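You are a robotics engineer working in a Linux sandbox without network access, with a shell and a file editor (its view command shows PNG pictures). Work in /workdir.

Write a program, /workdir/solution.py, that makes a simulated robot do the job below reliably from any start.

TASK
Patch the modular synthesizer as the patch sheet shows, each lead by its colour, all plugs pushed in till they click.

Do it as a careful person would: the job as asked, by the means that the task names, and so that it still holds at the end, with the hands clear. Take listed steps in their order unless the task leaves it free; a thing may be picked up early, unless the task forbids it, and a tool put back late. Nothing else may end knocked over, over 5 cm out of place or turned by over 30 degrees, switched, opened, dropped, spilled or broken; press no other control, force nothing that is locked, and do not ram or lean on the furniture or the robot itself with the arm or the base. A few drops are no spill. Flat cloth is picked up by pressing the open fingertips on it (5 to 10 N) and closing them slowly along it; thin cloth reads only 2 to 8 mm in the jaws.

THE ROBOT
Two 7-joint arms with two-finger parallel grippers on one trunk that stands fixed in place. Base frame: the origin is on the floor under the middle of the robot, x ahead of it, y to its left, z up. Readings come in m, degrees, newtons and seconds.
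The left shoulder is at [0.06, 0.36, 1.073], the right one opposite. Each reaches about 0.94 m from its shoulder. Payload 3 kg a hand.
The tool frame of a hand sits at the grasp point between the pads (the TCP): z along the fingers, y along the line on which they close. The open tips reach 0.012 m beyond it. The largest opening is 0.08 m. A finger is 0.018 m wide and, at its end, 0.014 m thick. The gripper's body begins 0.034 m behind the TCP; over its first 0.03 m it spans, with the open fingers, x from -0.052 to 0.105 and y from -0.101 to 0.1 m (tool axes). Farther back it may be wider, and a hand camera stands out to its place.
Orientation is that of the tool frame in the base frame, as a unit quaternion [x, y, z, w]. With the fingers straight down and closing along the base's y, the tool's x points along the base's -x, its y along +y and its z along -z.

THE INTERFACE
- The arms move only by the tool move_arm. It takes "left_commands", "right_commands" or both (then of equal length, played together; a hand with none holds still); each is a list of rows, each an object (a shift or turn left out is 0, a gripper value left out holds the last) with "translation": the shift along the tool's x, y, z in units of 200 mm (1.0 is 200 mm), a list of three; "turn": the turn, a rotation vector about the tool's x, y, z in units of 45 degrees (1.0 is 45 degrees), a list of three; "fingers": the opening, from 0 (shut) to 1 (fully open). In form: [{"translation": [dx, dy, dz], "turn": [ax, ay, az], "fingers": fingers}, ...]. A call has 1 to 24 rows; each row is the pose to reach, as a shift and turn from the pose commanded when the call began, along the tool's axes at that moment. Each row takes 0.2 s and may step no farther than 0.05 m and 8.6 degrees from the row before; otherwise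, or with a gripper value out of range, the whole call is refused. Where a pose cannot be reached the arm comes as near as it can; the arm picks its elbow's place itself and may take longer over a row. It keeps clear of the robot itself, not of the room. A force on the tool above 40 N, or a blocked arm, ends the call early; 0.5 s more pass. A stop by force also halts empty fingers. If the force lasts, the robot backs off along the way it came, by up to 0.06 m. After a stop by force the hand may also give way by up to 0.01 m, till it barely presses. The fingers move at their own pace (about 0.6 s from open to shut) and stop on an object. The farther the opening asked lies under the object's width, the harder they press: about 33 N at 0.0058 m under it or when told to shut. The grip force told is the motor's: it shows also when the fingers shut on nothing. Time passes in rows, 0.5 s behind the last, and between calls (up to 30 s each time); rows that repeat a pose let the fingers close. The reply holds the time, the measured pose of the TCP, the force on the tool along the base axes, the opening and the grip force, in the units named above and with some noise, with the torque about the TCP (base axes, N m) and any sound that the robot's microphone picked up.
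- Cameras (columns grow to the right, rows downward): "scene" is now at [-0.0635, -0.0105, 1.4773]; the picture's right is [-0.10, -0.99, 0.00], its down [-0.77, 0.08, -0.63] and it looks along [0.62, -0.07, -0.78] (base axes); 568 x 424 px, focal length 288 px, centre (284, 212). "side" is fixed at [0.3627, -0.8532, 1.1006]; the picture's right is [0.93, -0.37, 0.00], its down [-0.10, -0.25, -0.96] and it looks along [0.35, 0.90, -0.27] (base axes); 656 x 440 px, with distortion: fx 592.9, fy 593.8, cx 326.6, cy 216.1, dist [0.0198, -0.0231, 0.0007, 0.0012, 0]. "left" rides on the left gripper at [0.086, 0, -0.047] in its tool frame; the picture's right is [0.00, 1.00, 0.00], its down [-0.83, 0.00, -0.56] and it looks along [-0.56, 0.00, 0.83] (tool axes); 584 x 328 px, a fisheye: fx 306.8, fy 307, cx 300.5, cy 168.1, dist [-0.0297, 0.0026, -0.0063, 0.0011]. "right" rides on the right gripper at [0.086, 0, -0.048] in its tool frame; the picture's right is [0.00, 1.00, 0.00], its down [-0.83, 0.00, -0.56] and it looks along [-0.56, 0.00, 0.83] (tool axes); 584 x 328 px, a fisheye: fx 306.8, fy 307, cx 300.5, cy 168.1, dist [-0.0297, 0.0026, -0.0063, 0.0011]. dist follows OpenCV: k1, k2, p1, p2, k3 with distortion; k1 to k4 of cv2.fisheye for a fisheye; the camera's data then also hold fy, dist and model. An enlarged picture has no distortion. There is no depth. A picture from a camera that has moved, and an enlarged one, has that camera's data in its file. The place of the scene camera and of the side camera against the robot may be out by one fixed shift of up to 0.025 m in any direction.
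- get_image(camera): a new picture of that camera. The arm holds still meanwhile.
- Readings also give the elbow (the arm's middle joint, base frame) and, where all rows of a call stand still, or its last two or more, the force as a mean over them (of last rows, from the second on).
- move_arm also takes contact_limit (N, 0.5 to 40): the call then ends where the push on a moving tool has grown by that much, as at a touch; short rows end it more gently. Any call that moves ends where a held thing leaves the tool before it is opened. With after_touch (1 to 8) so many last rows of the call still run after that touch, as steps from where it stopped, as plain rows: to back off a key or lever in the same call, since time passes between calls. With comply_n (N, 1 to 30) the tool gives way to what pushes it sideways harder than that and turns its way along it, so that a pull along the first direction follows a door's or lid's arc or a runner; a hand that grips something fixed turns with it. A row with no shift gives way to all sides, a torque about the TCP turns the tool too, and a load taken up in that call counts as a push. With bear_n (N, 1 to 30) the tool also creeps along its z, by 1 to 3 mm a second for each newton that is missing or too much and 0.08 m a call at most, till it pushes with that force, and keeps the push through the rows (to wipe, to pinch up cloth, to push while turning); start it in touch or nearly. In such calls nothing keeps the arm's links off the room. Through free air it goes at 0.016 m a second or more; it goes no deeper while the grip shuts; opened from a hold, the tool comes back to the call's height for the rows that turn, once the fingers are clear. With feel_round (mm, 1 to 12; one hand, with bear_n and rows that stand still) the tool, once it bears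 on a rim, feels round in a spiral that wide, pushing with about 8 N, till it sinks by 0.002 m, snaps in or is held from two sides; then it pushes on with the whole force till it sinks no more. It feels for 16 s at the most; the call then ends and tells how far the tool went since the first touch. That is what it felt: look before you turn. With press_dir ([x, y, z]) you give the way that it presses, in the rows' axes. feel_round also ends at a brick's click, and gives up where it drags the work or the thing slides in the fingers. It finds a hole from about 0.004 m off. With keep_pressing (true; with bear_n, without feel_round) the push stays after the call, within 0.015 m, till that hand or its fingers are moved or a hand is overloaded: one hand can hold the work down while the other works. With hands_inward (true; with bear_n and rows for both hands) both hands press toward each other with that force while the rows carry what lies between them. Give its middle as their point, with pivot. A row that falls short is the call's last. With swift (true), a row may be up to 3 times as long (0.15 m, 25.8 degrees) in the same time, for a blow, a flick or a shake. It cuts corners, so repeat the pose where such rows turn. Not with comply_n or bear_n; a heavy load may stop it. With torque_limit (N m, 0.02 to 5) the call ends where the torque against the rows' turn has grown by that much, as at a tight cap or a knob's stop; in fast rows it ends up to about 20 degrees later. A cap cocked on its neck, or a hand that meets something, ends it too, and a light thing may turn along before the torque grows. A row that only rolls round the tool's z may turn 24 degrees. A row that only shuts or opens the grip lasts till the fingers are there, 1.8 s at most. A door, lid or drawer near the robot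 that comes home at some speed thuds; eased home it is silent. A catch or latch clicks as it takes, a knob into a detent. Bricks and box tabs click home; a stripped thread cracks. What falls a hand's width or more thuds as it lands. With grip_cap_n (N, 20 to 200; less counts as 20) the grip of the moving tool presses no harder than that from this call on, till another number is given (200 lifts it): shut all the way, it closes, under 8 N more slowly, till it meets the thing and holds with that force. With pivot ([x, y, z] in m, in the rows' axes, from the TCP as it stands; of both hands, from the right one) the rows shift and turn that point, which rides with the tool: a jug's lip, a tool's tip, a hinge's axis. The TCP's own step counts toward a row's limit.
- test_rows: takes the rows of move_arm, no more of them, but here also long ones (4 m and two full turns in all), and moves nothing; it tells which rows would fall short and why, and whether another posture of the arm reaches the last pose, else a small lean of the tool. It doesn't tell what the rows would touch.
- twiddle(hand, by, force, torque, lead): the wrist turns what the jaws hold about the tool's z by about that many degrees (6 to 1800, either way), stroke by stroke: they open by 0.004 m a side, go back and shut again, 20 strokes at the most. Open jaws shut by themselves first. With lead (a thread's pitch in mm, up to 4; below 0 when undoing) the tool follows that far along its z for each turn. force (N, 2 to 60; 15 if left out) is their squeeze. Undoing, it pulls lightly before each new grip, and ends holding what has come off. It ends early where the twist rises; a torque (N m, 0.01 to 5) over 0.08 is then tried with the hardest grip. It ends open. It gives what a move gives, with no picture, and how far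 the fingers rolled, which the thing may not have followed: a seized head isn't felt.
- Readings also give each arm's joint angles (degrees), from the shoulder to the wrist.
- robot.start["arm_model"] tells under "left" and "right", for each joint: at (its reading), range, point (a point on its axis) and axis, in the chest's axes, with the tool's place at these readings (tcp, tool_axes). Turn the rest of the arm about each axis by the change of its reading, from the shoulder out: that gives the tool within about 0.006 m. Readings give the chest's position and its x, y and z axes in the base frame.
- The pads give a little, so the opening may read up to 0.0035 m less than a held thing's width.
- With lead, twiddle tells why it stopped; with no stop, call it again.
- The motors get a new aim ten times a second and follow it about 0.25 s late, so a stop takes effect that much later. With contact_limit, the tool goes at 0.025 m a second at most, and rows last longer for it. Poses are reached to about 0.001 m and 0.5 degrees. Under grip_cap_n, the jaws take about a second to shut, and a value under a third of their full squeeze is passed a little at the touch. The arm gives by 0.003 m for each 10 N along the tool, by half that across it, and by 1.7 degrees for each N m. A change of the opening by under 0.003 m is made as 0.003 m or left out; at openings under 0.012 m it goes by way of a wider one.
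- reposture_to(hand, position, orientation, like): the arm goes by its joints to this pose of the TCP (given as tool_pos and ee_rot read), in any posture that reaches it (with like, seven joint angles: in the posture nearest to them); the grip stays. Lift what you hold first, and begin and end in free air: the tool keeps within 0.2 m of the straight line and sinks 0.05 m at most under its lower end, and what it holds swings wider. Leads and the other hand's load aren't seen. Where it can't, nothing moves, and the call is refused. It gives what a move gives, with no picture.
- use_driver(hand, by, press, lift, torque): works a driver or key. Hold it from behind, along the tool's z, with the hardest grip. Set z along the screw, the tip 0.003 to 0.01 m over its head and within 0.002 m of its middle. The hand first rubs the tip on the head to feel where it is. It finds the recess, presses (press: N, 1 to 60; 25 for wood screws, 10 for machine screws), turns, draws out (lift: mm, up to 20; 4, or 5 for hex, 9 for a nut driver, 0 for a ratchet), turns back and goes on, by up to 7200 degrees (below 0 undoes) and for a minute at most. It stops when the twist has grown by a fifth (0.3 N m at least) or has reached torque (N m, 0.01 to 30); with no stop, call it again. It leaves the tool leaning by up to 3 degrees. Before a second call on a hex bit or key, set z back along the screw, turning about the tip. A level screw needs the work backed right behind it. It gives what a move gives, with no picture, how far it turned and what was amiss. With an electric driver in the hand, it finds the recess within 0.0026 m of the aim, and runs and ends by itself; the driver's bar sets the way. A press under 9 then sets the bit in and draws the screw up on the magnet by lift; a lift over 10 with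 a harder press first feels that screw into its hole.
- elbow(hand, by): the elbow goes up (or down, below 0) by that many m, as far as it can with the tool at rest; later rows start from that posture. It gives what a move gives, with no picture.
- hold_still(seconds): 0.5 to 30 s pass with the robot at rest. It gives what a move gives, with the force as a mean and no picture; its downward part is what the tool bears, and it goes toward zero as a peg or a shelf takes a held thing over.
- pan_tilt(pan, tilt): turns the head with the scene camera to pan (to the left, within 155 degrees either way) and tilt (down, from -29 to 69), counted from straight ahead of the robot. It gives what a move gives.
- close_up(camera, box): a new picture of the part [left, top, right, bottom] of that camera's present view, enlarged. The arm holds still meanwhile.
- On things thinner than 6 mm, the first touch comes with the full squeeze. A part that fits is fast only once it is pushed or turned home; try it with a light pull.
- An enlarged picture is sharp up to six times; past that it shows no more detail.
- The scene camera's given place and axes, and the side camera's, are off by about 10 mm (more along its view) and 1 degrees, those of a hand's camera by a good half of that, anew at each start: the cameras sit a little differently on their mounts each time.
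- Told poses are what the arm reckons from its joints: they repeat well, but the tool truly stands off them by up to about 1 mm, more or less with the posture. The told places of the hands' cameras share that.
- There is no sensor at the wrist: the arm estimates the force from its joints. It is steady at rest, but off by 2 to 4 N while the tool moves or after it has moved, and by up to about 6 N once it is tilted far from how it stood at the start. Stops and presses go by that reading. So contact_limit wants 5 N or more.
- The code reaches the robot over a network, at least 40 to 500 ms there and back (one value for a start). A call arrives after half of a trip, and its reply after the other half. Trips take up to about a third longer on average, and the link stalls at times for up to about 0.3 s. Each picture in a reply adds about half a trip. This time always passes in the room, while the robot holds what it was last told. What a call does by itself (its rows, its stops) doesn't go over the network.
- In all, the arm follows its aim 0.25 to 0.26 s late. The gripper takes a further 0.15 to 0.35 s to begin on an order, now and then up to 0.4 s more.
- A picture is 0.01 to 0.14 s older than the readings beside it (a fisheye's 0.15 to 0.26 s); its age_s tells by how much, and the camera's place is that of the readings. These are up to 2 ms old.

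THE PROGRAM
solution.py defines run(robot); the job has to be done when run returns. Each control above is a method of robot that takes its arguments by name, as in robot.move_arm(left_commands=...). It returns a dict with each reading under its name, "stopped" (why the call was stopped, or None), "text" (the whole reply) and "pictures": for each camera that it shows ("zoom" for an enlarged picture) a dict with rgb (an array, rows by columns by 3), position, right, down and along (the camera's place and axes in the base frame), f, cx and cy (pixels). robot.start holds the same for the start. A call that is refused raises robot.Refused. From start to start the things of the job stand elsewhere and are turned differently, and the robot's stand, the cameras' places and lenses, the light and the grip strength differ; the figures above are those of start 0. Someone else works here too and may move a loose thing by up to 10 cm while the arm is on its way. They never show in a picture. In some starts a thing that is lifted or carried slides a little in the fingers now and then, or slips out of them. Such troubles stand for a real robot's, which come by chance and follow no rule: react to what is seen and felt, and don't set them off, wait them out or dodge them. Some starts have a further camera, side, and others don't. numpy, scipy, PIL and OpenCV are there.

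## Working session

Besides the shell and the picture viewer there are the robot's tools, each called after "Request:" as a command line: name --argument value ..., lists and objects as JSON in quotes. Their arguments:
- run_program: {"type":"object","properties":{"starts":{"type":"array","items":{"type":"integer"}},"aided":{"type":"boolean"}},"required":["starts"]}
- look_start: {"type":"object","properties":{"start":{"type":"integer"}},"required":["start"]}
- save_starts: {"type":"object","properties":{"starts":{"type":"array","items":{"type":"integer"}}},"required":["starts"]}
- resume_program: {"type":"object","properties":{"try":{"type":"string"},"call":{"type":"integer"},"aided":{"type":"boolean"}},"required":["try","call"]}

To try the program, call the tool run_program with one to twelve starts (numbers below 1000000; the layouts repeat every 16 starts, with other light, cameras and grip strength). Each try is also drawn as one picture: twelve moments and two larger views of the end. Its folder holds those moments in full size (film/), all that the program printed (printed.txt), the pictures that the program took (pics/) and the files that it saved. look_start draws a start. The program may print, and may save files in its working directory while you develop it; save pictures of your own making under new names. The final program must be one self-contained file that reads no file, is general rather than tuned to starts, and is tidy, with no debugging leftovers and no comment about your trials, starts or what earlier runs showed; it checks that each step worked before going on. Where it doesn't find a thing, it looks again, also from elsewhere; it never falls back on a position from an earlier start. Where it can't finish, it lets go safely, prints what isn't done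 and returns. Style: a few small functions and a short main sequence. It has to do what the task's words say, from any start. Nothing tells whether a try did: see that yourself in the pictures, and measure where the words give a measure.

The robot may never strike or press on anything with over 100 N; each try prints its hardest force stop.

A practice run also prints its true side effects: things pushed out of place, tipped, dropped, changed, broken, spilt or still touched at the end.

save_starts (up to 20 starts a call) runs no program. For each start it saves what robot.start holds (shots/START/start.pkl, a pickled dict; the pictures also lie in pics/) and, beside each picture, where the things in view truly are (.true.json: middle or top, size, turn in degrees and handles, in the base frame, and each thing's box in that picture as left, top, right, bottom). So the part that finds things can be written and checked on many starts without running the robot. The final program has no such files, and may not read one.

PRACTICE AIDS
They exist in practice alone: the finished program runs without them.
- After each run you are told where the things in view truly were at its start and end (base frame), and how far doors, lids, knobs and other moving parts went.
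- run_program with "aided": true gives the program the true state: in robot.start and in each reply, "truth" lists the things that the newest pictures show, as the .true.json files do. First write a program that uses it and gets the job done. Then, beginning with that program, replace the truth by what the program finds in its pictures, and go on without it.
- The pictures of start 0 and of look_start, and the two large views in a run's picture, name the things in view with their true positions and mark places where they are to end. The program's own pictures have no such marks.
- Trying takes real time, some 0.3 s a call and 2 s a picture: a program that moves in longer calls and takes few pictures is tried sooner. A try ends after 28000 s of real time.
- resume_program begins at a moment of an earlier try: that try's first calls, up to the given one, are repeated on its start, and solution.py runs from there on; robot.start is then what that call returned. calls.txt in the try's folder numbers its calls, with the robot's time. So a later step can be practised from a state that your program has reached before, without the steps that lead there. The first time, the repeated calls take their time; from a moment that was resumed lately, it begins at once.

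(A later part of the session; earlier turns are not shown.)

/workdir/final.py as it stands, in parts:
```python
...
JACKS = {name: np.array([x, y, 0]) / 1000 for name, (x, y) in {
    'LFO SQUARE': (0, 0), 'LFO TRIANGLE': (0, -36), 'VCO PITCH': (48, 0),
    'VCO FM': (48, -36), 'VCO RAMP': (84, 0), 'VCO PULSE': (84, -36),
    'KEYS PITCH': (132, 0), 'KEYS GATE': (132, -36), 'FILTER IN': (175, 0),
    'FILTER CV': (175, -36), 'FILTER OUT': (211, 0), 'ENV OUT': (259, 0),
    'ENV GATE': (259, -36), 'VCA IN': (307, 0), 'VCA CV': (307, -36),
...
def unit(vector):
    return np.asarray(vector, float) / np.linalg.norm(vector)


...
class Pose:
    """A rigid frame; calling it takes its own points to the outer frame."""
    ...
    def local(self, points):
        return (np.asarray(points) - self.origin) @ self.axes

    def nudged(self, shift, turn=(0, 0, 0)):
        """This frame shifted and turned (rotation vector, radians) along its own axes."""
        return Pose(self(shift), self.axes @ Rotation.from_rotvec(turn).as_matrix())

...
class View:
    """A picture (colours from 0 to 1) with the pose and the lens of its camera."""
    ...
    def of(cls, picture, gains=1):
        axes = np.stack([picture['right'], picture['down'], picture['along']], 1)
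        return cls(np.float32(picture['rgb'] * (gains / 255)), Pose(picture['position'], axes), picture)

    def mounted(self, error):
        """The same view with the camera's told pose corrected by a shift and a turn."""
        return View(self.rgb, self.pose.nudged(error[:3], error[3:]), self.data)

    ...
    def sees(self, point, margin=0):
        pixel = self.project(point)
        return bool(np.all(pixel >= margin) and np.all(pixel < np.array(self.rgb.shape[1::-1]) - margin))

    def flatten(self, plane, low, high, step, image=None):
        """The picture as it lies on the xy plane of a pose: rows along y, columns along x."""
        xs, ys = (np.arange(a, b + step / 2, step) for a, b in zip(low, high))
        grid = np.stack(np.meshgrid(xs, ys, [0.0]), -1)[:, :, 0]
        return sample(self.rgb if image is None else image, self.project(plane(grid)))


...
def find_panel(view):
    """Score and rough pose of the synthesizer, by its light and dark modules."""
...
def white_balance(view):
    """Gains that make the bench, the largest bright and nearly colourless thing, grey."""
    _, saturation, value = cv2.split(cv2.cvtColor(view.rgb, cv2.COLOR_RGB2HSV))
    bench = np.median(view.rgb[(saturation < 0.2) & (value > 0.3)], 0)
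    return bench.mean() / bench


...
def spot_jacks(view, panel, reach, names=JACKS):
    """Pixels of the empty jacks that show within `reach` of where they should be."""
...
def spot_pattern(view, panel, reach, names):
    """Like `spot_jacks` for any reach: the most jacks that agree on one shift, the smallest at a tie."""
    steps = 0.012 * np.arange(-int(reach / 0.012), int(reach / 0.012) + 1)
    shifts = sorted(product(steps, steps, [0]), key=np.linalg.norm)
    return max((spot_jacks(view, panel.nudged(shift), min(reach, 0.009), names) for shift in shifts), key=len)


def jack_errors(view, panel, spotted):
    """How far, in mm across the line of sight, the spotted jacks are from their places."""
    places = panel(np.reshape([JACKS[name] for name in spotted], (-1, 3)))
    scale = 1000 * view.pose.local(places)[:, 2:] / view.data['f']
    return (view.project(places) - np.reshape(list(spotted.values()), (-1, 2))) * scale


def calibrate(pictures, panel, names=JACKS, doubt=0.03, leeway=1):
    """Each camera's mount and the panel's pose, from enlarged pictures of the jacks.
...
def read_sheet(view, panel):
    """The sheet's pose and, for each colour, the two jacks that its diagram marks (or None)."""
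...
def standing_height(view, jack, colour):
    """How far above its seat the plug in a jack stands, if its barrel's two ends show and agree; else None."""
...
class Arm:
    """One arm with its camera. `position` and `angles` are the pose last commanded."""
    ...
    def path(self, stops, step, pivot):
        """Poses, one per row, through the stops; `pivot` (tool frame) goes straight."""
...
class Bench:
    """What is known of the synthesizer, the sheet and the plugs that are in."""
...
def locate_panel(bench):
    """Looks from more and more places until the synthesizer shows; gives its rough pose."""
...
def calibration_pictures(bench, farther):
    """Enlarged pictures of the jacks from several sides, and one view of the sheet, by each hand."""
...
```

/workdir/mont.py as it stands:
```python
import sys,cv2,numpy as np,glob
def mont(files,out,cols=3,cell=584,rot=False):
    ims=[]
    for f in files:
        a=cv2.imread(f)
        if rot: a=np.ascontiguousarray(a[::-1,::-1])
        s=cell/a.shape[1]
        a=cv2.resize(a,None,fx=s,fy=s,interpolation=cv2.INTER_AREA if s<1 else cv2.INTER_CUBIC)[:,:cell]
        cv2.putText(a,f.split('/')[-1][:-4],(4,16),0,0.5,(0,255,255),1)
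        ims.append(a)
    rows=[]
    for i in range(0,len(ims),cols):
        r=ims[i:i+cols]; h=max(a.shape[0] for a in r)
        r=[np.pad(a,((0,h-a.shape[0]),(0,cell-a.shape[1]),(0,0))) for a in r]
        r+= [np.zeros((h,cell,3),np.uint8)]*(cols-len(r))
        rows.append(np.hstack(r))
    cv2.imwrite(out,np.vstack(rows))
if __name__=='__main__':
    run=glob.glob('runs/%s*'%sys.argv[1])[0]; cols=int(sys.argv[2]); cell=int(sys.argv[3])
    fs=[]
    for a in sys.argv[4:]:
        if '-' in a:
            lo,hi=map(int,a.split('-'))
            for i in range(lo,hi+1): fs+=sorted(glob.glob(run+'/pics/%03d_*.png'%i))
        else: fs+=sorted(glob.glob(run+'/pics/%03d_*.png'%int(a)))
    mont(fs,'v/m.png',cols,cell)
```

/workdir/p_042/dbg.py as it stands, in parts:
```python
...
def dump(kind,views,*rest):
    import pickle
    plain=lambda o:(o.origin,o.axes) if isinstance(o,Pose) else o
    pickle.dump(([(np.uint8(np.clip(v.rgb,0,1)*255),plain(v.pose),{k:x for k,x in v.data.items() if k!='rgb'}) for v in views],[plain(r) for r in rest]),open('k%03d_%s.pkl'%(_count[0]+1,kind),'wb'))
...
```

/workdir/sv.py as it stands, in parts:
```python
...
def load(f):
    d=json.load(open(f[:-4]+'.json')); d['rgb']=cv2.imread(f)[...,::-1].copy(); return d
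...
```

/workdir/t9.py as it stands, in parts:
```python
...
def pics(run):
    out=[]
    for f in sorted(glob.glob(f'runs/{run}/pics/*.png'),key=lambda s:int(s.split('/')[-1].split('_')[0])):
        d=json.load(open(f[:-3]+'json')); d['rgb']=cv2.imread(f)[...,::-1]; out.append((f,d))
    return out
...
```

View /workdir/v/m.png

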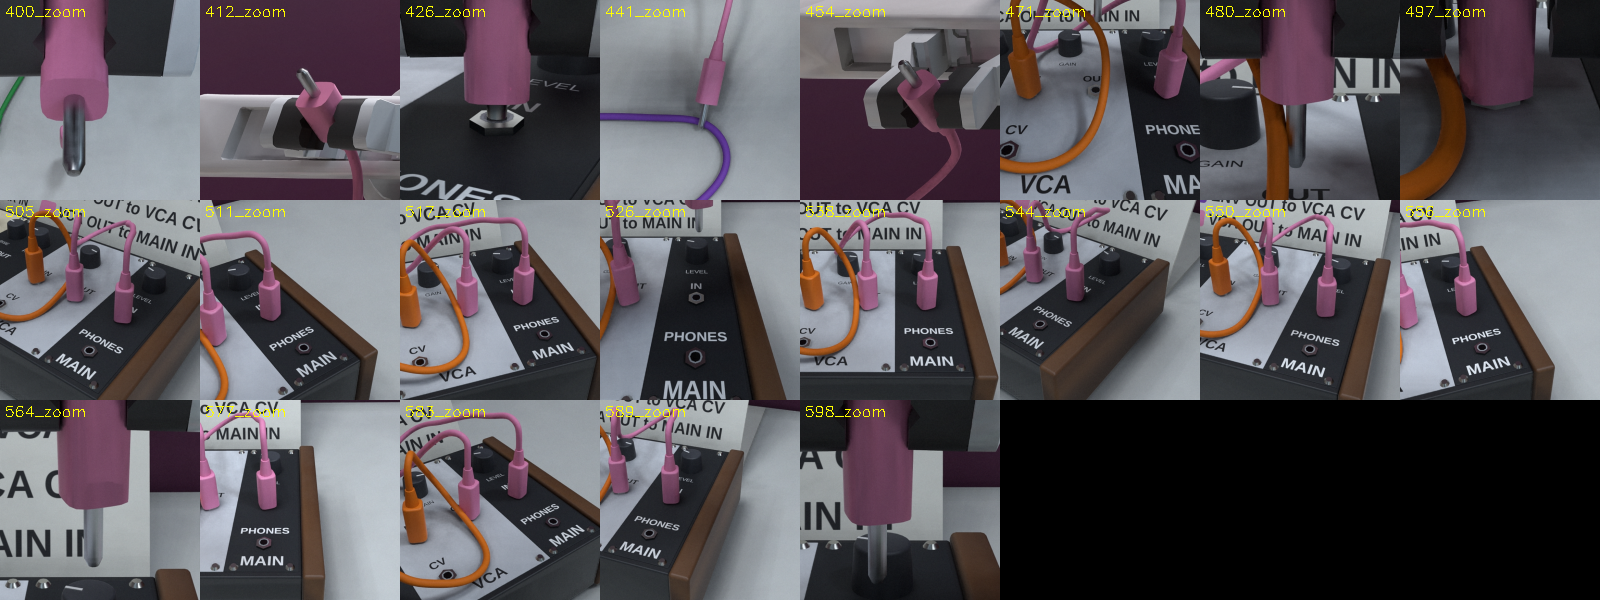

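```bash
cd /workdir && cat > hs.py <<'E'
# all review views of a run for one jack: foot, top, crops -> v/m.png
import sys,glob,os,json,cv2,numpy as np,sv
S=sv.S
def files(run):
    fs=sorted(glob.glob(f'runs/{run}/pics/*.png'),key=lambda f:int(os.path.basename(f).split('_')[0])); return [f for f in fs if '/000_' not in f]
kind=lambda f:f.split('_')[-1][:-4]
def survey(fs):
    gains=[1,1]; found=[]
    for k in (0,2):
        h=int(kind(fs[k])=='right'); gains[h]=S.white_balance(S.View.of(sv.load(fs[k]),1)); found.append(S.find_panel(S.View.of(sv.load(fs[k+1]),gains[h])))
    i=4; pics=[]; sheets=[]
    for h in (0,1):
        sheets.append(S.View.of(sv.load(fs[i]),gains[h])); i+=1
        while kind(fs[i])=='zoom': pics.append((h,S.View.of(sv.load(fs[i]),gains[h]))); i+=1
    mounts,pose,counts,errors=S.calibrate(pics,max(found,key=lambda t:t[0])[1])
    return gains,mounts,pose,S.read_sheet(sheets[0].mounted(mounts[0]),pose)[1],counts,errors
def reviews(run,sur=None):
    fs=files(run); gains,mounts,panel,patch,counts,errors=sur or survey(fs)
    ahead=panel.local([0.62,0,0])[0]
    for f in fs[16:]:
        if kind(f)!='zoom': continue
        data=json.load(open(f[:-4]+'.json'))
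        p,a=panel.local(data['position']),panel.axes.T@data['along']; t=(0.008-p[2])/a[2]
        if not 0.2<t<0.26 or abs((p+t*a)[1]+0.018)>0.04: continue
        x=(p+t*a)[0]-0.02; h=int(min((j[0] for j in S.JACKS.values()),key=lambda v:abs(v-x))>ahead)
        yield f,S.View.of(sv.load(f),gains[h]).mounted(mounts[h])
if __name__=='__main__':
    run=glob.glob('runs/'+sys.argv[1])[0][5:]; sur=survey(files(run)); gains,mounts,panel,patch,counts,errors=sur
    print(panel.origin,panel.heading,mounts,counts,np.percentile(np.abs(errors),[50,85,100]))
    col={n:c for c in patch for n in patch[c]}; n=sys.argv[2]; crops=[]
    for f,v in reviews(run,sur):
        j=panel(S.JACKS[n])
        if not v.sees(j,40): continue
        s=S.standing_height(v,j,col[n]); spot=S.spot_jacks(v,panel,0.004)
        e=S.jack_errors(v,panel,spot)
        print(os.path.basename(f)[:-9],None if s is None else round(s*1000,1),dict(zip(spot,e.round(1).tolist())))
        toward=S.unit((v.pose.origin-j)*[1,1,0]); pl=S.Pose(j,np.c_[np.cross(S.UP,toward),S.UP,toward])
        c=np.ascontiguousarray(np.uint8(np.clip(v.flatten(pl,[-0.013,-0.01],[0.013,0.036],0.0002)[::-1],0,1)*255)[...,::-1])
        cv2.drawMarker(c,(65,180),(0,255,0),0,8); cv2.putText(c,os.path.basename(f)[:-9]+' '+('-' if s is None else '%.1f'%(s*1000)),(2,14),0,0.45,(0,255,255),1); crops.append(c)
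        if len(crops)>=int(sys.argv[3]): break
    crops+=[crops[0]*0]*(-len(crops)%10)
    cv2.imwrite('v/m.png',np.vstack([np.hstack(crops[i:i+10]) for i in range(0,len(crops),10)]))
E
python3 hs.py 043_start152 'MAIN IN' 20
```

```text
[0.8001 0.2858 0.794 ] -90.72543183970834 [[-0.0013  0.0041  0.004   0.0001 -0.017  -0.0119]
 [ 0.0036  0.001  -0.002  -0.0303 -0.0026 -0.0078]] [6, 10, 5, 10, 7, 9, 7, 5] [0.1113 0.5697 1.4897]
274 None {'VCA CV': [0.7, -1.3], 'VCA OUT': [0.8, -1.9], 'MAIN IN': [0.7, -2.2], 'MAIN PHONES': [0.4, -1.7]}
276 None {'ENV OUT': [0.8, -1.1], 'VCA CV': [0.5, -0.2], 'VCA OUT': [0.5, -0.5], 'MAIN IN': [0.4, -0.3], 'MAIN PHONES': [0.1, 0.1]}
500 2.2 {'MAIN PHONES': [-0.0, -1.8]}
502 2.2 {'MAIN PHONES': [1.0, -1.8]}
505 1.0 {'MAIN PHONES': [0.7, -0.4]}
507 2.0 {'MAIN PHONES': [0.3, -1.1]}
509 3.4 {'VCA CV': [-0.7, -2.0], 'MAIN PHONES': [-0.9, -2.7]}
511 2.6 {'MAIN PHONES': [-0.9, -2.0]}
513 1.8 {'MAIN PHONES': [0.5, -1.0]}
515 1.8 {'MAIN PHONES': [1.1, -1.1]}
517 3.0 {'VCA CV': [0.3, -1.9], 'MAIN PHONES': [-0.2, -2.4]}
519 2.6 {'MAIN PHONES': [-0.1, -2.3]}
538 2.2 {'MAIN PHONES': [0.4, -1.7]}
540 2.2 {'MAIN PHONES': [0.6, -1.7]}
542 1.0 {'MAIN PHONES': [0.8, -0.4]}
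544 None {'MAIN PHONES': [0.9, -0.4]}
546 3.2 {'VCA CV': [-0.7, -2.0], 'MAIN PHONES': [-1.0, -2.7]}
548 2.6 {'MAIN PHONES': [-1.1, -2.2]}
550 1.4 {'MAIN PHONES': [0.4, -0.8]}
552 2.0 {'MAIN PHONES': [0.8, -1.3]}
```

View /workdir/v/m.png

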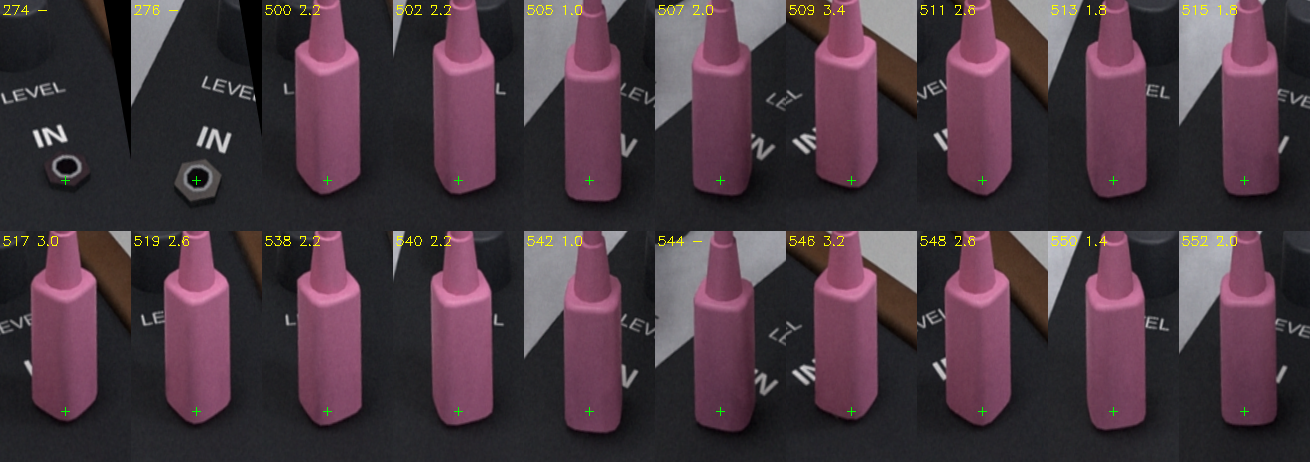

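```bash
cd /workdir && cat > cal1.py <<'E'
import sys,glob,os,numpy as np,sv,hs
S=sv.S
run=glob.glob('runs/'+sys.argv[1])[0][5:]; fs=hs.files(run); kind=hs.kind
gains,mounts,panel,patch,counts,errors=hs.survey(fs)
i=4
for h in (0,1):
    i+=1
    while kind(fs[i])=='zoom':
        d=sv.load(fs[i]); v=S.View.of(d,gains[h]).mounted(mounts[h]); sp=S.spot_jacks(v,panel,0.004); e=S.jack_errors(v,panel,sp)
        print(os.path.basename(fs[i]),h,panel.local(v.pose.origin).round(3),(panel.axes.T@v.pose.axes[:,2]).round(2),'age',d.get('age_s'),'mean',e.mean(0).round(2),'sd',e.std(0).round(2),len(sp))
        i+=1
print(panel.origin,panel.heading,mounts)
E
python3 cal1.py 043_start152; python3 cal1.py 043_start5016; sed -n 1,36p runs/043_start152/calls.txt | tr '\n' ';'; grep -n "def sight_jack" -B2 -A14 p/c_job.py | head -5; python3 fv.py 043_start152 'VCA OUT,MAIN IN'
```

```text
012_zoom.png 0 [ 0.179 -0.165  0.077] [ 0.04  0.89 -0.46] age 0.22 mean [ 0.29 -0.02] sd [0.13 0.01] 6
015_zoom.png 0 [ 0.111 -0.126  0.156] [ 0.39  0.5  -0.77] age 0.221 mean [-0.06  0.12] sd [0.03 0.09] 10
017_zoom.png 0 [ 0.211 -0.113  0.14 ] [-0.17  0.54 -0.83] age 0.233 mean [-0.17  0.09] sd [0.05 0.09] 5
020_zoom.png 0 [ 0.312 -0.079  0.09 ] [-0.8   0.33 -0.51] age 0.222 mean [ 0.04 -0.17] sd [0.09 0.1 ] 10
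027_zoom.png 1 [ 0.315 -0.175  0.077] [ 0.02  0.9  -0.44] age 0.191 mean [ 0.3  -0.36] sd [0.22 0.47] 7
029_zoom.png 1 [ 0.389 -0.14   0.158] [-0.36  0.55 -0.75] age 0.215 mean [0.05 0.3 ] sd [0.09 0.29] 9
032_zoom.png 1 [ 0.284 -0.119  0.144] [ 0.21  0.55 -0.81] age 0.204 mean [-0.48 -0.63] sd [0.27 0.53] 7
034_zoom.png 1 [ 0.457 -0.089  0.09 ] [-0.81  0.33 -0.49] age 0.203 mean [-0.96  1.29] sd [0.25 1.23] 10
[0.8001 0.2858 0.794 ] -90.72543183970834 [[-0.0013  0.0041  0.004   0.0001 -0.017  -0.0119]
 [ 0.0036  0.001  -0.002  -0.0303 -0.0026 -0.0078]]
012_zoom.png 0 [ 0.179 -0.153  0.074] [ 0.03  0.88 -0.48] age 0.199 mean [ 0.25 -0.21] sd [0.04 0.07] 6
015_zoom.png 0 [ 0.111 -0.116  0.152] [ 0.38  0.5  -0.78] age 0.218 mean [-0.07  0.03] sd [0.02 0.05] 9
017_zoom.png 0 [ 0.212 -0.103  0.136] [-0.17  0.53 -0.83] age 0.191 mean [-0.04  0.17] sd [0.04 0.  ] 5
020_zoom.png 0 [ 0.311 -0.068  0.085] [-0.79  0.32 -0.52] age 0.209 mean [-0.01 -0.  ] sd [0.07 0.05] 10
027_zoom.png 1 [ 0.322 -0.168  0.081] [ 0.03  0.88 -0.47] age 0.232 mean [-0.05  0.09] sd [0.12 0.05] 6
029_zoom.png 1 [ 0.396 -0.129  0.163] [-0.34  0.53 -0.78] age 0.235 mean [ 0.02 -0.04] sd [0.05 0.07] 9
032_zoom.png 1 [ 0.465 -0.078  0.094] [-0.8   0.32 -0.51] age 0.244 mean [ 0.   -0.01] sd [0.02 0.08] 11
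[0.8003 0.2861 0.794 ] -90.61733538649757 [[-0.0015  0.0013  0.007   0.0104 -0.0106 -0.0128]
 [ 0.0018  0.0033 -0.0061  0.0029 -0.0062  0.0063]]
1 1.4 s move_arm;2 1.5 s get_image;3 1.6 s get_image;4 3.4 s move_arm;5 3.5 s get_image;6 3.6 s get_image;7 5.6 s reposture_to;8 7.1 s move_arm;9 7.2 s get_image;10 9.0 s move_arm;11 9.1 s close_up;12 11.3 s move_arm;13 11.4 s close_up;14 14.0 s move_arm;15 14.1 s close_up;16 16.7 s move_arm;17 16.8 s close_up;18 18.2 s move_arm;19 21.7 s reposture_to;20 25.1 s move_arm;21 25.1 s get_image;22 27.2 s move_arm;23 27.2 s close_up;24 29.5 s move_arm;25 29.5 s close_up;26 32.2 s move_arm;27 32.2 s close_up;28 35.9 s move_arm;29 35.9 s close_up;30 44.7 s move_arm;31 47.6 s reposture_to;32 49.2 s reposture_to;33 50.2 s move_arm;34 50.3 s get_image;35 52.9 s test_rows;36 56.6 s move_arm;541-
542-
543:def sight_jack(bench, hand, name):
544-    """The jack's place (panel frame) as this hand's camera sees it and its neighbours from close by."""
545-    view = hand.zoom(bench.panel(JACKS[name]), 110)
043_start152 max 2.0 {'ENV OUT': [], 'VCA CV': [1.6, 0.0, 0.6, 1.8, 1.2, 1.6, 0.4, 0.0], 'VCA OUT': [1.8, 0.6, 1.2, 1.2, 2.2, 0.8, 0.6, 1.6, 2.0, 0.4, 0.8, 1.2], 'MAIN IN': [2.6, 2.6, 1.0, 1.6, 3.0, 1.4, 0.6, 2.4, 2.4, 2.6, 0.6, 0.8, 2.0, 2.0]}
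```

```bash
cd /workdir && cat > cal2.py <<'E'
import sys,glob,os,numpy as np,sv,hs
from scipy.optimize import least_squares
S=sv.S
run=glob.glob('runs/'+sys.argv[1])[0][5:]; fs=hs.files(run); kind=hs.kind
gains=[1,1]; found=[]
for k in (0,2):
    h=int(kind(fs[k])=='right'); gains[h]=S.white_balance(S.View.of(sv.load(fs[k]),1)); found.append(S.find_panel(S.View.of(sv.load(fs[k+1]),gains[h])))
i=4; pictures=[]
for h in (0,1):
    i+=1
    while kind(fs[i])=='zoom': pictures.append((h,S.View.of(sv.load(fs[i]),gains[h]))); i+=1
panel=max(found,key=lambda t:t[0])[1]; print([(round(f[0],2),f[1].origin,f[1].heading) for f in found])
spread = np.r_[np.repeat([0.05, 0.1] * 2, 3), np.inf, np.inf, 0.1, np.inf]
def unpack(x): return x[:12].reshape(2, 6), panel.nudged(x[12:15], [0, 0, x[15]])
def errors(x):
    mounts, pose = unpack(x)
    return np.concatenate([S.jack_errors(view.mounted(mounts[hand]), pose, spotted).ravel() for hand, view, spotted in seen] + [x / spread, np.full(10, x[14] / 0.001)])
x=np.zeros(16)
for reach, slack in ((0.03, 3), (0.005, 1), (0.002, 0.3),(0.005,1),(0.002,0.3)):
    mounts, pose = unpack(x)
    seen = [(hand, view, S.spot_pattern(view.mounted(mounts[hand]), pose, reach, S.JACKS)) for hand, view in pictures]
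    pre=[S.jack_errors(v.mounted(mounts[h]),pose,s).mean(0).round(1).tolist() for h,v,s in seen]
    fit = least_squares(errors, x, x_scale=0.01, loss='cauchy', f_scale=slack); x=fit.x
    mounts, pose = unpack(x)
    print(reach,[len(s) for _,_,s in seen],'pre',pre[4:],'\n   rms',[round(float(np.sqrt(np.mean(S.jack_errors(v.mounted(mounts[h]),pose,s)**2))),2) for h,v,s in seen],mounts[1],pose.origin,fit.nfev,fit.status)
for h,v,s in seen[4:]:
    print({k:e for k,e in zip(s,S.jack_errors(v.mounted(mounts[h]),pose,s).round(1).tolist())})
E
python3 cal2.py 043_start152; python3 mont.py 043_start152 4 400 27 29 32 34; python3 - <<'E'
import json
for n in ('003_right','025_right','027_zoom','029_zoom','032_zoom','034_zoom','012_zoom'):
    d=json.load(open(f'/workdir/runs/043_start152/pics/{n}.json')); print(n,{k:v for k,v in d.items() if k not in('right','down')})
E
```

```text
[(0.88, array([0.7931, 0.2702, 0.794 ]), np.float64(-92.0)), (0.9, array([0.7939, 0.293 , 0.794 ]), np.float64(-92.0))]
0.03 [6, 10, 7, 11, 5, 8, 7, 3] pre [[12.6, -0.1], [16.6, 2.9], [5.1, -6.5], [18.1, 9.2]] 
   rms [0.17, 0.34, 0.25, 0.38, 0.62, 0.35, 0.47, 0.97] [ 0.0003  0.0047 -0.0022 -0.0131  0.0098 -0.0078] [0.7998 0.2851 0.7941] 11 2
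0.005 [6, 10, 5, 10, 7, 9, 7, 8] pre [[0.6, -0.7], [-0.2, 0.5], [-0.1, -0.6], [-0.7, 1.1]] 
   rms [0.13, 0.36, 0.28, 0.4, 0.53, 0.22, 0.43, 1.1] [ 0.0009  0.0023 -0.0021 -0.0234  0.0059 -0.0035] [0.8004 0.285  0.794 ] 9 2
0.002 [6, 10, 5, 10, 7, 9, 7, 5] pre [[0.5, -0.4], [0.1, 0.1], [-0.2, -0.4], [-0.5, 0.6]] 
   rms [0.23, 0.12, 0.15, 0.15, 0.49, 0.3, 0.7, 0.87] [ 0.0036  0.001  -0.002  -0.0303 -0.0026 -0.0078] [0.8001 0.2858 0.794 ] 15 2
0.005 [6, 10, 5, 10, 7, 9, 7, 9] pre [[0.3, -0.4], [0.1, 0.3], [-0.5, -0.6], [-1.0, 1.5]] 
   rms [0.13, 0.37, 0.29, 0.41, 0.52, 0.22, 0.42, 1.03] [ 0.0011  0.0023 -0.0021 -0.0234  0.0048 -0.0036] [0.8004 0.2849 0.794 ] 8 2
0.002 [6, 10, 5, 10, 7, 9, 7, 6] pre [[0.5, -0.4], [0.2, 0.1], [-0.2, -0.4], [-0.4, 0.8]] 
   rms [0.22, 0.12, 0.16, 0.15, 0.49, 0.28, 0.72, 1.22] [ 0.0035  0.001  -0.0019 -0.0301 -0.002  -0.0076] [0.8002 0.2858 0.794 ] 15 2
{'ENV OUT': [0.6, -0.2], 'ENV GATE': [0.6, 0.3], 'VCA IN': [0.3, -0.6], 'VCA CV': [0.1, 0.1], 'VCA OUT': [0.3, -0.8], 'MAIN IN': [0.2, -1.1], 'MAIN PHONES': [-0.1, -0.4]}
{'FILTER IN': [0.0, -0.0], 'FILTER OUT': [0.0, -0.0], 'ENV OUT': [0.1, 0.0], 'ENV GATE': [0.1, 0.6], 'VCA IN': [0.1, 0.1], 'VCA CV': [0.1, 0.7], 'VCA OUT': [0.2, 0.2], 'MAIN IN': [0.1, 0.2], 'MAIN PHONES': [-0.1, 0.6]}
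{'ENV OUT': [-0.1, 0.0], 'ENV GATE': [-0.0, -0.0], 'VCA IN': [-0.6, -0.5], 'VCA CV': [-0.6, -0.4], 'VCA OUT': [-0.7, -0.9], 'MAIN IN': [-0.7, -1.5], 'MAIN PHONES': [-0.8, -1.2]}
{'FILTER CV': [-0.8, -0.1], 'FILTER OUT': [-0.7, -0.0], 'ENV OUT': [-0.7, 0.8], 'ENV GATE': [-1.0, 1.1], 'VCA IN': [-0.9, 1.4], 'MAIN PHONES': [-1.5, 2.8]}
003_right {'position': [0.4561, -0.1994, 1.0914], 'along': [0.7009, -0.0007, -0.7133], 'f': 306.8, 'cx': 300.5, 'cy': 168.1, 'fy': 307.0, 'dist': [-0.0297, 0.0026, -0.0063, 0.0011], 'model': 'fisheye', 'age_s': 0.21}
025_right {'position': [0.5367, 0.042, 0.9838], 'along': [0.9341, -0.0322, -0.3557], 'f': 306.8, 'cx': 300.5, 'cy': 168.1, 'fy': 307.0, 'dist': [-0.0297, 0.0026, -0.0063, 0.0011], 'model': 'fisheye', 'age_s': 0.209}
027_zoom {'position': [0.6228, -0.031, 0.8694], 'along': [0.8851, -0.0316, -0.4642], 'f': 626.0, 'cx': 295.7, 'cy': 297.5, 'age_s': 0.191}
029_zoom {'position': [0.6579, -0.1043, 0.95], 'along': [0.5328, 0.3471, -0.7718], 'f': 624.5, 'cx': 298.6, 'cy': 302.7, 'age_s': 0.215}
032_zoom {'position': [0.676, -0.0005, 0.9354], 'along': [0.5222, -0.21, -0.8266], 'f': 625.1, 'cx': 295.9, 'cy': 300.0, 'age_s': 0.204}
034_zoom {'position': [0.7091, -0.1707, 0.8825], 'along': [0.3276, 0.7943, -0.5116], 'f': 625.4, 'cx': 293.2, 'cy': 300.1, 'age_s': 0.203}
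012_zoom {'position': [0.628, 0.1103, 0.8696], 'along': [0.8862, -0.03, -0.4622], 'f': 624.5, 'cx': 295.9, 'cy': 302.8, 'age_s': 0.22}
```

View /workdir/v/m.png

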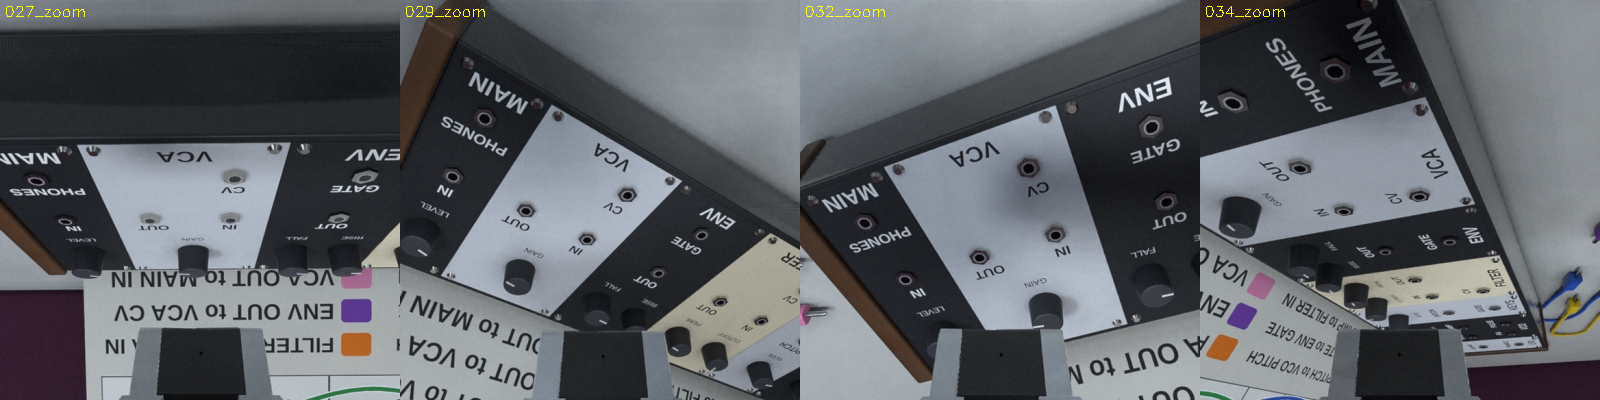

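```bash
cd /workdir && cat >> cal2.py <<'E'
print('---')
allp=list(pictures)
def rep(tag,pics):
    m,p,c,e=S.calibrate(pics,panel)
    out=[]
    for h,v in allp:
        vv=v.mounted(m[h]); s=S.spot_jacks(vv,p,0.005); ee=S.jack_errors(vv,p,s); out.append(round(float(np.sqrt(np.mean(ee**2))),2) if len(s) else None)
    print(tag,out,m.ravel(),p.origin,round(p.heading,2))
rep('left only',allp[:4]); rep('right only',allp[4:])
for k in range(4,len(allp)): rep(f'without {k}',allp[:k]+allp[k+1:])
E
python3 cal2.py 043_start152 2>&1 | sed -n '/---/,$p'; grep -n "reposture\|def transit" p/*.py | head
```

```text
---
left only [0.15, 0.08, 0.16, 0.09, None, None, 2.95, None] [ 0.0004  0.0042  0.004   0.0011 -0.0258 -0.0024  0.      0.     -0.     -0.      0.     -0.    ] [0.8022 0.2856 0.794 ] -91.45
right only [None, None, None, None, 0.56, 0.12, 0.16, 0.25] [ 0.      0.      0.      0.      0.      0.     -0.0005  0.0056 -0.0024 -0.0081  0.0035  0.009 ] [0.8044 0.2826 0.794 ] -91.36
without 4 [0.26, 0.1, 0.14, 0.14, 1.66, 0.19, 1.74, 0.54] [-0.0014  0.0041  0.004   0.0003 -0.0162 -0.0125 -0.0004  0.009  -0.0024  0.0033  0.0162  0.0039] [0.7999 0.2859 0.794 ] -90.66
without 5 [0.3, 0.07, 0.12, 0.12, 0.35, 1.5, 0.36, 2.04] [-0.0014  0.0042  0.0039  0.0004 -0.0158 -0.0127 -0.0015  0.0048 -0.0024 -0.0071  0.025  -0.0023] [0.7998 0.286  0.794 ] -90.63
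without 6 [0.21, 0.09, 0.15, 0.11, 0.52, 0.23, 1.12, 1.5] [-0.0008  0.0042  0.0039  0.0005 -0.0194 -0.0092  0.0046  0.0012 -0.0025 -0.0288 -0.0056 -0.0063] [0.8007 0.2858 0.794 ] -90.92
without 7 [0.28, 0.09, 0.13, 0.13, 0.44, 0.76, 0.23, 1.84] [-0.0014  0.0042  0.004   0.0003 -0.0159 -0.0127  0.0022  0.0014 -0.0021 -0.0258  0.0048 -0.0003] [0.7999 0.286  0.794 ] -90.64
p/b_arm.py:134:    def reposture(self, position, angles, joints):
p/b_arm.py:136:        self.reply.update(self.robot.reposture_to(hand=self.name, position=np.asarray(position).tolist(), like=joints,
p/b_arm.py:142:    def transit(self, position, angles):
p/b_arm.py:147:            self.reposture(position, angles, HOME_JOINTS)
p/c_job.py:475:    helper.reposture(waiting, sideways, SIDEWAYS_JOINTS)
```

```bash
cd /workdir && nproc && cat > cal3.py <<'E'
import sys,glob,os,json,numpy as np,sv,hs,pickle
from multiprocessing import Pool
S=sv.S; kind=hs.kind
def one(run):
    try:
        fs=hs.files(run); gains=[1,1]; found=[]
        for k in (0,2):
            h=int(kind(fs[k])=='right'); gains[h]=S.white_balance(S.View.of(sv.load(fs[k]),1)); found.append(S.find_panel(S.View.of(sv.load(fs[k+1]),gains[h])))
        i=4; pics=[]
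        for h in (0,1):
            i+=1
            while kind(fs[i])=='zoom': pics.append((h,S.View.of(sv.load(fs[i]),gains[h]))); i+=1
        m,p,c,e=S.calibrate(pics,max(found,key=lambda t:t[0])[1])
        out=[]; store=[]
        for h,v in pics:
            vv=v.mounted(m[h]); s=S.spot_jacks(vv,p,0.005); ee=S.jack_errors(vv,p,s); out.append(round(float(np.sqrt(np.median(np.sum(ee**2,1)))),2) if len(s) else None)
            store.append((h,v.pose.origin,v.pose.axes,{k:x for k,x in v.data.items() if k!='rgb'},v.rgb.shape,s))
        t=[float(l.split()[1]) for l in open(f'runs/{run}/calls.txt').readlines()[:3]]
        print(run,'trip',round(t[2]-t[1],1),'p85 %.2f'%np.percentile(np.abs(e),85),out,flush=True)
        return run,(store,m,(p.origin,p.axes),gains)
    except Exception as x:
        print(run,'ERR',x); return run,None
if __name__=='__main__':
    runs=[d[5:] for g in sys.argv[1:] for d in sorted(glob.glob('runs/'+g))]
    with Pool(4) as P: pickle.dump(dict(P.map(one,runs,1)),open('cal.pkl','wb'))
E
OMP_NUM_THREADS=1 OPENBLAS_NUM_THREADS=1 timeout 570 python3 cal3.py '039_*' '042_*' '043_*' | sort
```

```text
2
039_start128 trip 0.3 p85 0.14 [0.22, 0.12, 0.07, 0.14, 0.23, 0.14, 0.06]
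039_start129 trip 0.5 p85 0.21 [0.09, 0.14, 0.11, 0.07, 0.42, 0.18, 0.34, 0.41]
039_start130 trip 0.3 p85 0.12 [0.13, 0.11, 0.33, 0.06, 0.1, 0.06, 0.16]
039_start131 trip 0.2 p85 0.22 [0.27, 0.16, 0.18, 0.47, 0.18, 0.13, 0.24, 0.11]
039_start132 trip 0.3 p85 0.20 [0.12, 0.15, 0.68, 0.47, 0.21, 0.12, 0.14, 0.18]
039_start133 trip 0.6 p85 0.08 [0.1, 0.06, 0.07, 0.08, 0.21, 0.04, 0.08, 0.07]
039_start134 trip 0.2 p85 0.15 [0.23, 0.11, 0.08, 0.15, 0.28, 0.05, 0.09, 0.13]
039_start135 trip 0.4 p85 0.17 [0.29, 0.1, 0.09, 0.17, 0.08, 0.27, 0.16, 0.16]
039_start136 trip 0.1 p85 0.27 [0.3, 0.21, 0.27, 0.19, 0.09, 0.13, 0.91, 0.66]
039_start137 trip 0.4 p85 0.24 [0.17, 0.16, 0.15, 0.25, 0.33, 0.25, 0.15, 0.49]
039_start138 trip 0.1 p85 0.19 [0.23, 0.08, 0.19, 0.09, 0.44, 0.21, 0.33, 0.15]
039_start139 trip 0.3 p85 0.19 [0.18, 0.17, 0.12, 0.11, 0.33, 0.22, 0.11, 0.18]
042_start140 trip 0.7 p85 0.18 [0.38, 0.07, 0.07, 0.16, 0.13, 0.07, 0.28, 0.07]
042_start141 trip 0.4 p85 0.12 [0.05, 0.04, 0.11, 0.04, 0.28, 0.16, 0.12, 0.15]
042_start142 trip 0.1 p85 0.11 [0.48, 0.13, 0.05, 0.06, 0.47, 0.08, 0.07, 0.06]
042_start143 trip 0.4 p85 0.20 [0.23, 0.12, 0.21, 0.11, 0.69, 0.11, 0.24, 0.1]
042_start144 trip 0.4 p85 0.14 [0.07, 0.09, 0.17, 0.18, 0.11, 0.18, 0.07]
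042_start145 trip 0.2 p85 0.21 [0.4, 0.1, 0.22, 0.05, 0.28, 0.23, 0.09, 0.21]
042_start146 trip 0.2 p85 0.20 [0.33, 0.06, 0.09, 0.11, 0.09, 0.12, 0.3, 0.19]
042_start147 trip 0.6 p85 0.21 [0.08, 0.18, 0.11, 0.29, 0.2, 0.12, 0.13, 0.54]
042_start148 trip 0.2 p85 0.20 [0.67, 0.13, 0.11, 0.21, 0.14, 0.14, 0.14, 0.17]
042_start149 trip 0.1 p85 0.38 [0.35, 0.07, 0.2, 0.64, 0.1, 0.41, 0.46, 0.56]
042_start150 trip 0.4 p85 0.11 [0.25, 0.1, 0.07, 0.16, 0.07, 0.06, 0.14, 0.08]
042_start153 trip 0.5 p85 0.24 [0.23, 0.27, 0.19, 0.11, 0.25, 0.26, 0.33, 0.45]
043_start151 trip 0.3 p85 0.14 [0.27, 0.07, 0.18, 0.12, 0.14, 0.07, 0.06, 0.2]
043_start152 trip 0.1 p85 0.57 [0.25, 0.14, 0.22, 0.23, 0.64, 0.29, 0.77, 1.79]
043_start154 trip 0.2 p85 0.18 [0.12, 0.14, 0.18, 0.06, 0.45, 0.15, 0.2, 0.21]
043_start155 trip 0.1 p85 0.31 [0.21, 0.39, 0.27, 0.35, 0.07, 0.23, 0.34, 0.39]
043_start5003 trip 0.1 p85 0.23 [0.34, 0.12, 0.13, 0.25, 0.19, 0.4, 0.1, 0.25]
043_start5015 trip 0.3 p85 0.17 [0.09, 0.28, 0.07, 0.14, 0.16, 0.12, 0.22, 0.36]
043_start5016 trip 0.3 p85 0.13 [0.3, 0.1, 0.17, 0.07, 0.14, 0.08, 0.06]
043_start5018 trip 0.2 p85 0.21 [0.36, 0.11, 0.09, 0.17, 0.16, 0.27, 0.11, 0.33]
043_start5027 trip 0.3 p85 0.26 [0.23, 0.11, 0.33, 0.17, 0.12, 0.3, 0.3, 0.34]
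043_start5030 trip 0.1 p85 0.21 [0.26, 0.11, 0.07, 0.16, 0.18, 0.6, 0.13, 0.18]
043_start5036 trip 0.2 p85 0.22 [0.3, 0.08, 0.07, 0.15, 0.49, 0.12, 0.13, 0.33]
043_start5041 trip 0.1 p85 0.23 [0.05, 0.08, 0.13, 0.47, 0.22, 0.16, 0.17, 0.63]
```

```bash
cd /workdir && cp final.py final_043.py && cp -r p p_043 && cat > t200.py <<'E'

_zoom=Arm.zoom
def _z(self,point,half):
    a=_zoom(self,point,half)
    q=self.reply[self.name+'_joint angles']; t=self.tool
    self.reply.update(self.robot.hold_still(seconds=1.5))
    b=_zoom(self,point,half)
    _pairs.append((self.name,a,b,q,self.reply[self.name+'_joint angles'],t,self.tool))
    return b
_pairs=[]
Arm.zoom=_z
def run(robot):
    bench=Bench(robot)
    bench.panel = locate_panel(bench)
    pictures, sheet_views = calibration_pictures(bench, 0)
    for tag,k in (('first',1),('second',2)):
        pics=[(int(p[0]=='right'),p[k]) for p in _pairs]
        m,pose,counts,errors=calibrate(pics,bench.panel)
        print(tag,counts,np.percentile(np.abs(errors),85).round(2),m.ravel().round(4),pose.origin.round(4),round(pose.heading,2))
    for name,a,b,q0,q1,t0,t1 in _pairs:
        h=int(name=='right'); out=[]
        for v in (a,b):
            v=v.mounted(m[h]); out.append(jack_errors(v,pose,spot_jacks(v,pose,0.005)).mean(0).round(2).tolist())
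        print(name,out,'cam moved',((b.pose.origin-a.pose.origin)*1000).round(1),'q',np.round(q1).tolist(),np.abs(np.subtract(q1,q0)).max().round(1))
E
cat final_043.py t200.py > solution.py; python3 -m py_compile solution.py
```

```text
(no output)
```

Request:
run_program --starts '[152,149]'

```text
start 152: the program ran to its end; ended at 54 s after 45 calls; force stops 0; side effects: none; picture: runs/044_start152/film.png
truly, at the start (base frame, m): yellow patch lead middle [0.706, 0.427, 0.744]; yellow plug middle [0.705, 0.332, 0.746], turned 56.0 degrees; yellow plug middle [0.662, 0.341, 0.745], turned -32.0 degrees; green patch lead middle [0.661, -0.267, 0.743]; green plug middle [0.674, -0.172, 0.745], turned 19.0 degrees; green plug middle [0.715, -0.188, 0.745], turned 118.0 degrees; red patch lead middle [0.777, 0.518, 0.743]; red plug middle [0.807, 0.427, 0.745], turned -136.0 degrees; red plug middle [0.763, 0.423, 0.745], turned -135.0 degrees; blue patch lead middle [0.715, 0.347, 0.743]; blue plug middle [0.702, 0.251, 0.745], turned -57.0 degrees; blue plug middle [0.662, 0.27, 0.745], turned -60.0 degrees; orange patch lead middle [0.546, -0.239, 0.743]; orange plug middle [0.557, -0.143, 0.745], turned 120.0 degrees; orange plug middle [0.598, -0.158, 0.745], turned 20.0 degrees; purple patch lead middle [0.613, 0.071, 0.743]
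truly, at the end (base frame, m): yellow patch lead middle [0.706, 0.427, 0.744]; yellow plug middle [0.705, 0.332, 0.746], turned 56.0 degrees; yellow plug middle [0.662, 0.341, 0.745], turned -32.0 degrees; green patch lead middle [0.661, -0.267, 0.743]; green plug middle [0.674, -0.172, 0.745], turned 19.0 degrees; green plug middle [0.715, -0.188, 0.745], turned 118.0 degrees; red patch lead middle [0.777, 0.518, 0.743]; red plug middle [0.807, 0.427, 0.745], turned -136.0 degrees; red plug middle [0.763, 0.423, 0.745], turned -135.0 degrees; blue patch lead middle [0.715, 0.347, 0.743]; blue plug middle [0.702, 0.251, 0.745], turned -57.0 degrees; blue plug middle [0.662, 0.27, 0.745], turned -60.0 degrees; orange patch lead middle [0.546, -0.239, 0.743]; orange plug middle [0.557, -0.143, 0.745], turned 120.0 degrees; orange plug middle [0.598, -0.158, 0.745], turned 20.0 degrees; purple patch lead middle [0.613, 0.071, 0.743]
first [6, 10, 5, 10, 7, 9, 7, 1] 0.46 [-0.0014  0.0039  0.0042 -0.001  -0.0164 -0.0111  0.0016  0.0021 -0.002
 -0.0221  0.0068  0.0006] [0.8004 0.2859 0.794 ] -90.74
second [6, 10, 5, 10, 7, 9, 7, 8] 0.52 [-0.0021  0.0039  0.0043 -0.0019 -0.0137 -0.0132  0.0028  0.0024 -0.0022
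 -0.025  -0.0006 -0.0083] [0.7998 0.2858 0.794 ] -90.58
left [[0.7, -0.16], [-0.13, -0.08]] cam moved [ 0.   0.  -0.1] q [11.0, 37.0, 8.0, 105.0, -48.0, 16.0, 58.0] 0.1
left [[-0.09, 0.01], [-0.01, 0.1]] cam moved [ 0.  -0.1  0. ] q [-9.0, 43.0, 35.0, 88.0, -28.0, 52.0, -3.0] 0.1
left [[0.02, 0.03], [0.05, 0.19]] cam moved [-0.1  0.   0.1] q [4.0, 50.0, 24.0, 74.0, -21.0, 60.0, 48.0] 0.0
left [[0.22, -0.35], [0.05, -0.14]] cam moved [0.  0.  0.1] q [27.0, 53.0, 3.0, 68.0, -30.0, 66.0, 111.0] 0.1
right [[0.5, -0.57], [0.42, -0.42]] cam moved [-0.1  0.  -0.1] q [15.0, 41.0, 13.0, 97.0, -52.0, 25.0, 69.0] 0.1
right [[0.02, 0.06], [0.04, 0.2]] cam moved [0. 0. 0.] q [-4.0, 48.0, 38.0, 82.0, -32.0, 56.0, 7.0] 0.1
right [[-0.17, -0.56], [-0.15, -0.49]] cam moved [-0.1  0.   0.1] q [10.0, 56.0, 25.0, 64.0, -23.0, 65.0, 57.0] 0.1
right [[-1.22, 1.33], [-1.25, 1.23]] cam moved [0. 0. 0.] q [-23.0, 58.0, 52.0, 93.0, -36.0, 34.0, -33.0] 0.1

start 149: the program ran to its end; ended at 53 s after 45 calls; force stops 0; side effects: none; picture: runs/044_start149/film.png
truly, at the start (base frame, m): yellow patch lead middle [0.674, 0.384, 0.743]; yellow plug middle [0.723, 0.302, 0.745], turned -22.0 degrees; yellow plug middle [0.681, 0.289, 0.745], turned -122.0 degrees; green patch lead middle [0.75, -0.395, 0.743]; green plug middle [0.679, -0.331, 0.745], turned 75.0 degrees; green plug middle [0.715, -0.306, 0.745], turned 175.0 degrees; red patch lead middle [0.853, 0.4, 0.743]; red plug middle [0.861, 0.305, 0.745], turned -149.0 degrees; red plug middle [0.817, 0.311, 0.745], turned -148.0 degrees; blue patch lead middle [0.549, 0.313, 0.743]; blue plug middle [0.622, 0.252, 0.745], turned -103.0 degrees; blue plug middle [0.587, 0.225, 0.745], turned -3.0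 degrees; orange patch lead middle [0.586, -0.301, 0.743]; orange plug middle [0.583, -0.205, 0.745], turned 135.0 degrees; orange plug middle [0.626, -0.214, 0.745], turned 29.0 degrees; purple patch lead middle [0.594, -0.121, 0.743]
truly, at the end (base frame, m): yellow patch lead middle [0.674, 0.384, 0.743]; yellow plug middle [0.723, 0.302, 0.745], turned -22.0 degrees; yellow plug middle [0.681, 0.289, 0.745], turned -122.0 degrees; green patch lead middle [0.75, -0.395, 0.743]; green plug middle [0.679, -0.331, 0.745], turned 75.0 degrees; green plug middle [0.715, -0.306, 0.745], turned 175.0 degrees; red patch lead middle [0.853, 0.4, 0.743]; red plug middle [0.861, 0.305, 0.745], turned -149.0 degrees; red plug middle [0.817, 0.311, 0.745], turned -148.0 degrees; blue patch lead middle [0.549, 0.313, 0.743]; blue plug middle [0.622, 0.252, 0.745], turned -103.0 degrees; blue plug middle [0.587, 0.225, 0.745], turned -3.0 degrees; orange patch lead middle [0.586, -0.301, 0.743]; orange plug middle [0.583, -0.205, 0.745], turned 135.0 degrees; orange plug middle [0.626, -0.214, 0.745], turned 29.0 degrees; purple patch lead middle [0.594, -0.121, 0.743]
first [6, 9, 6, 8, 6, 9, 6, 8] 0.31 [ 0.0017 -0.0095 -0.0026 -0.0085  0.0028  0.0047  0.0018  0.0025 -0.0046
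 -0.0026 -0.0013 -0.0076] [0.733  0.1788 0.794 ] -82.46
second [6, 9, 6, 8, 6, 9, 6, 8] 0.32 [ 0.0009 -0.0111 -0.0025 -0.0157  0.0067  0.0065  0.0016  0.0021 -0.0047
 -0.0031 -0.0012 -0.007 ] [0.7329 0.1786 0.794 ] -82.47
left [[-0.04, 0.53], [-0.18, 0.38]] cam moved [ 0.  -0.1  0.1] q [12.0, 31.0, 8.0, 112.0, -58.0, 20.0, 78.0] 0.1
left [[-0.22, 0.05], [0.04, 0.12]] cam moved [ 0.  -0.1  0. ] q [-14.0, 36.0, 37.0, 102.0, -28.0, 46.0, 9.0] 0.1
left [[-0.05, -0.03], [-0.07, -0.1]] cam moved [0.  0.1 0.1] q [-0.0, 42.0, 26.0, 89.0, -21.0, 54.0, 60.0] 0.0
left [[0.43, -0.42], [0.22, -0.24]] cam moved [0.  0.1 0.1] q [31.0, 47.0, -3.0, 76.0, -24.0, 66.0, 119.0] 0.1
right [[-0.01, 0.14], [0.14, 0.04]] cam moved [0.1 0.1 0.2] q [8.0, 36.0, 12.0, 107.0, -49.0, 14.0, 53.0] 0.0
right [[0.13, 0.24], [-0.05, 0.3]] cam moved [0. 0. 0.] q [-11.0, 44.0, 38.0, 90.0, -29.0, 52.0, -7.0] 0.1
right [[0.0, 0.17], [0.11, -0.03]] cam moved [ 0.  -0.1  0. ] q [3.0, 50.0, 27.0, 76.0, -23.0, 60.0, 45.0] 0.1
right [[-0.23, -0.49], [-0.13, -0.5]] cam moved [0. 0. 0.] q [26.0, 49.0, 5.0, 74.0, -33.0, 62.0, 109.0] 0.1
```

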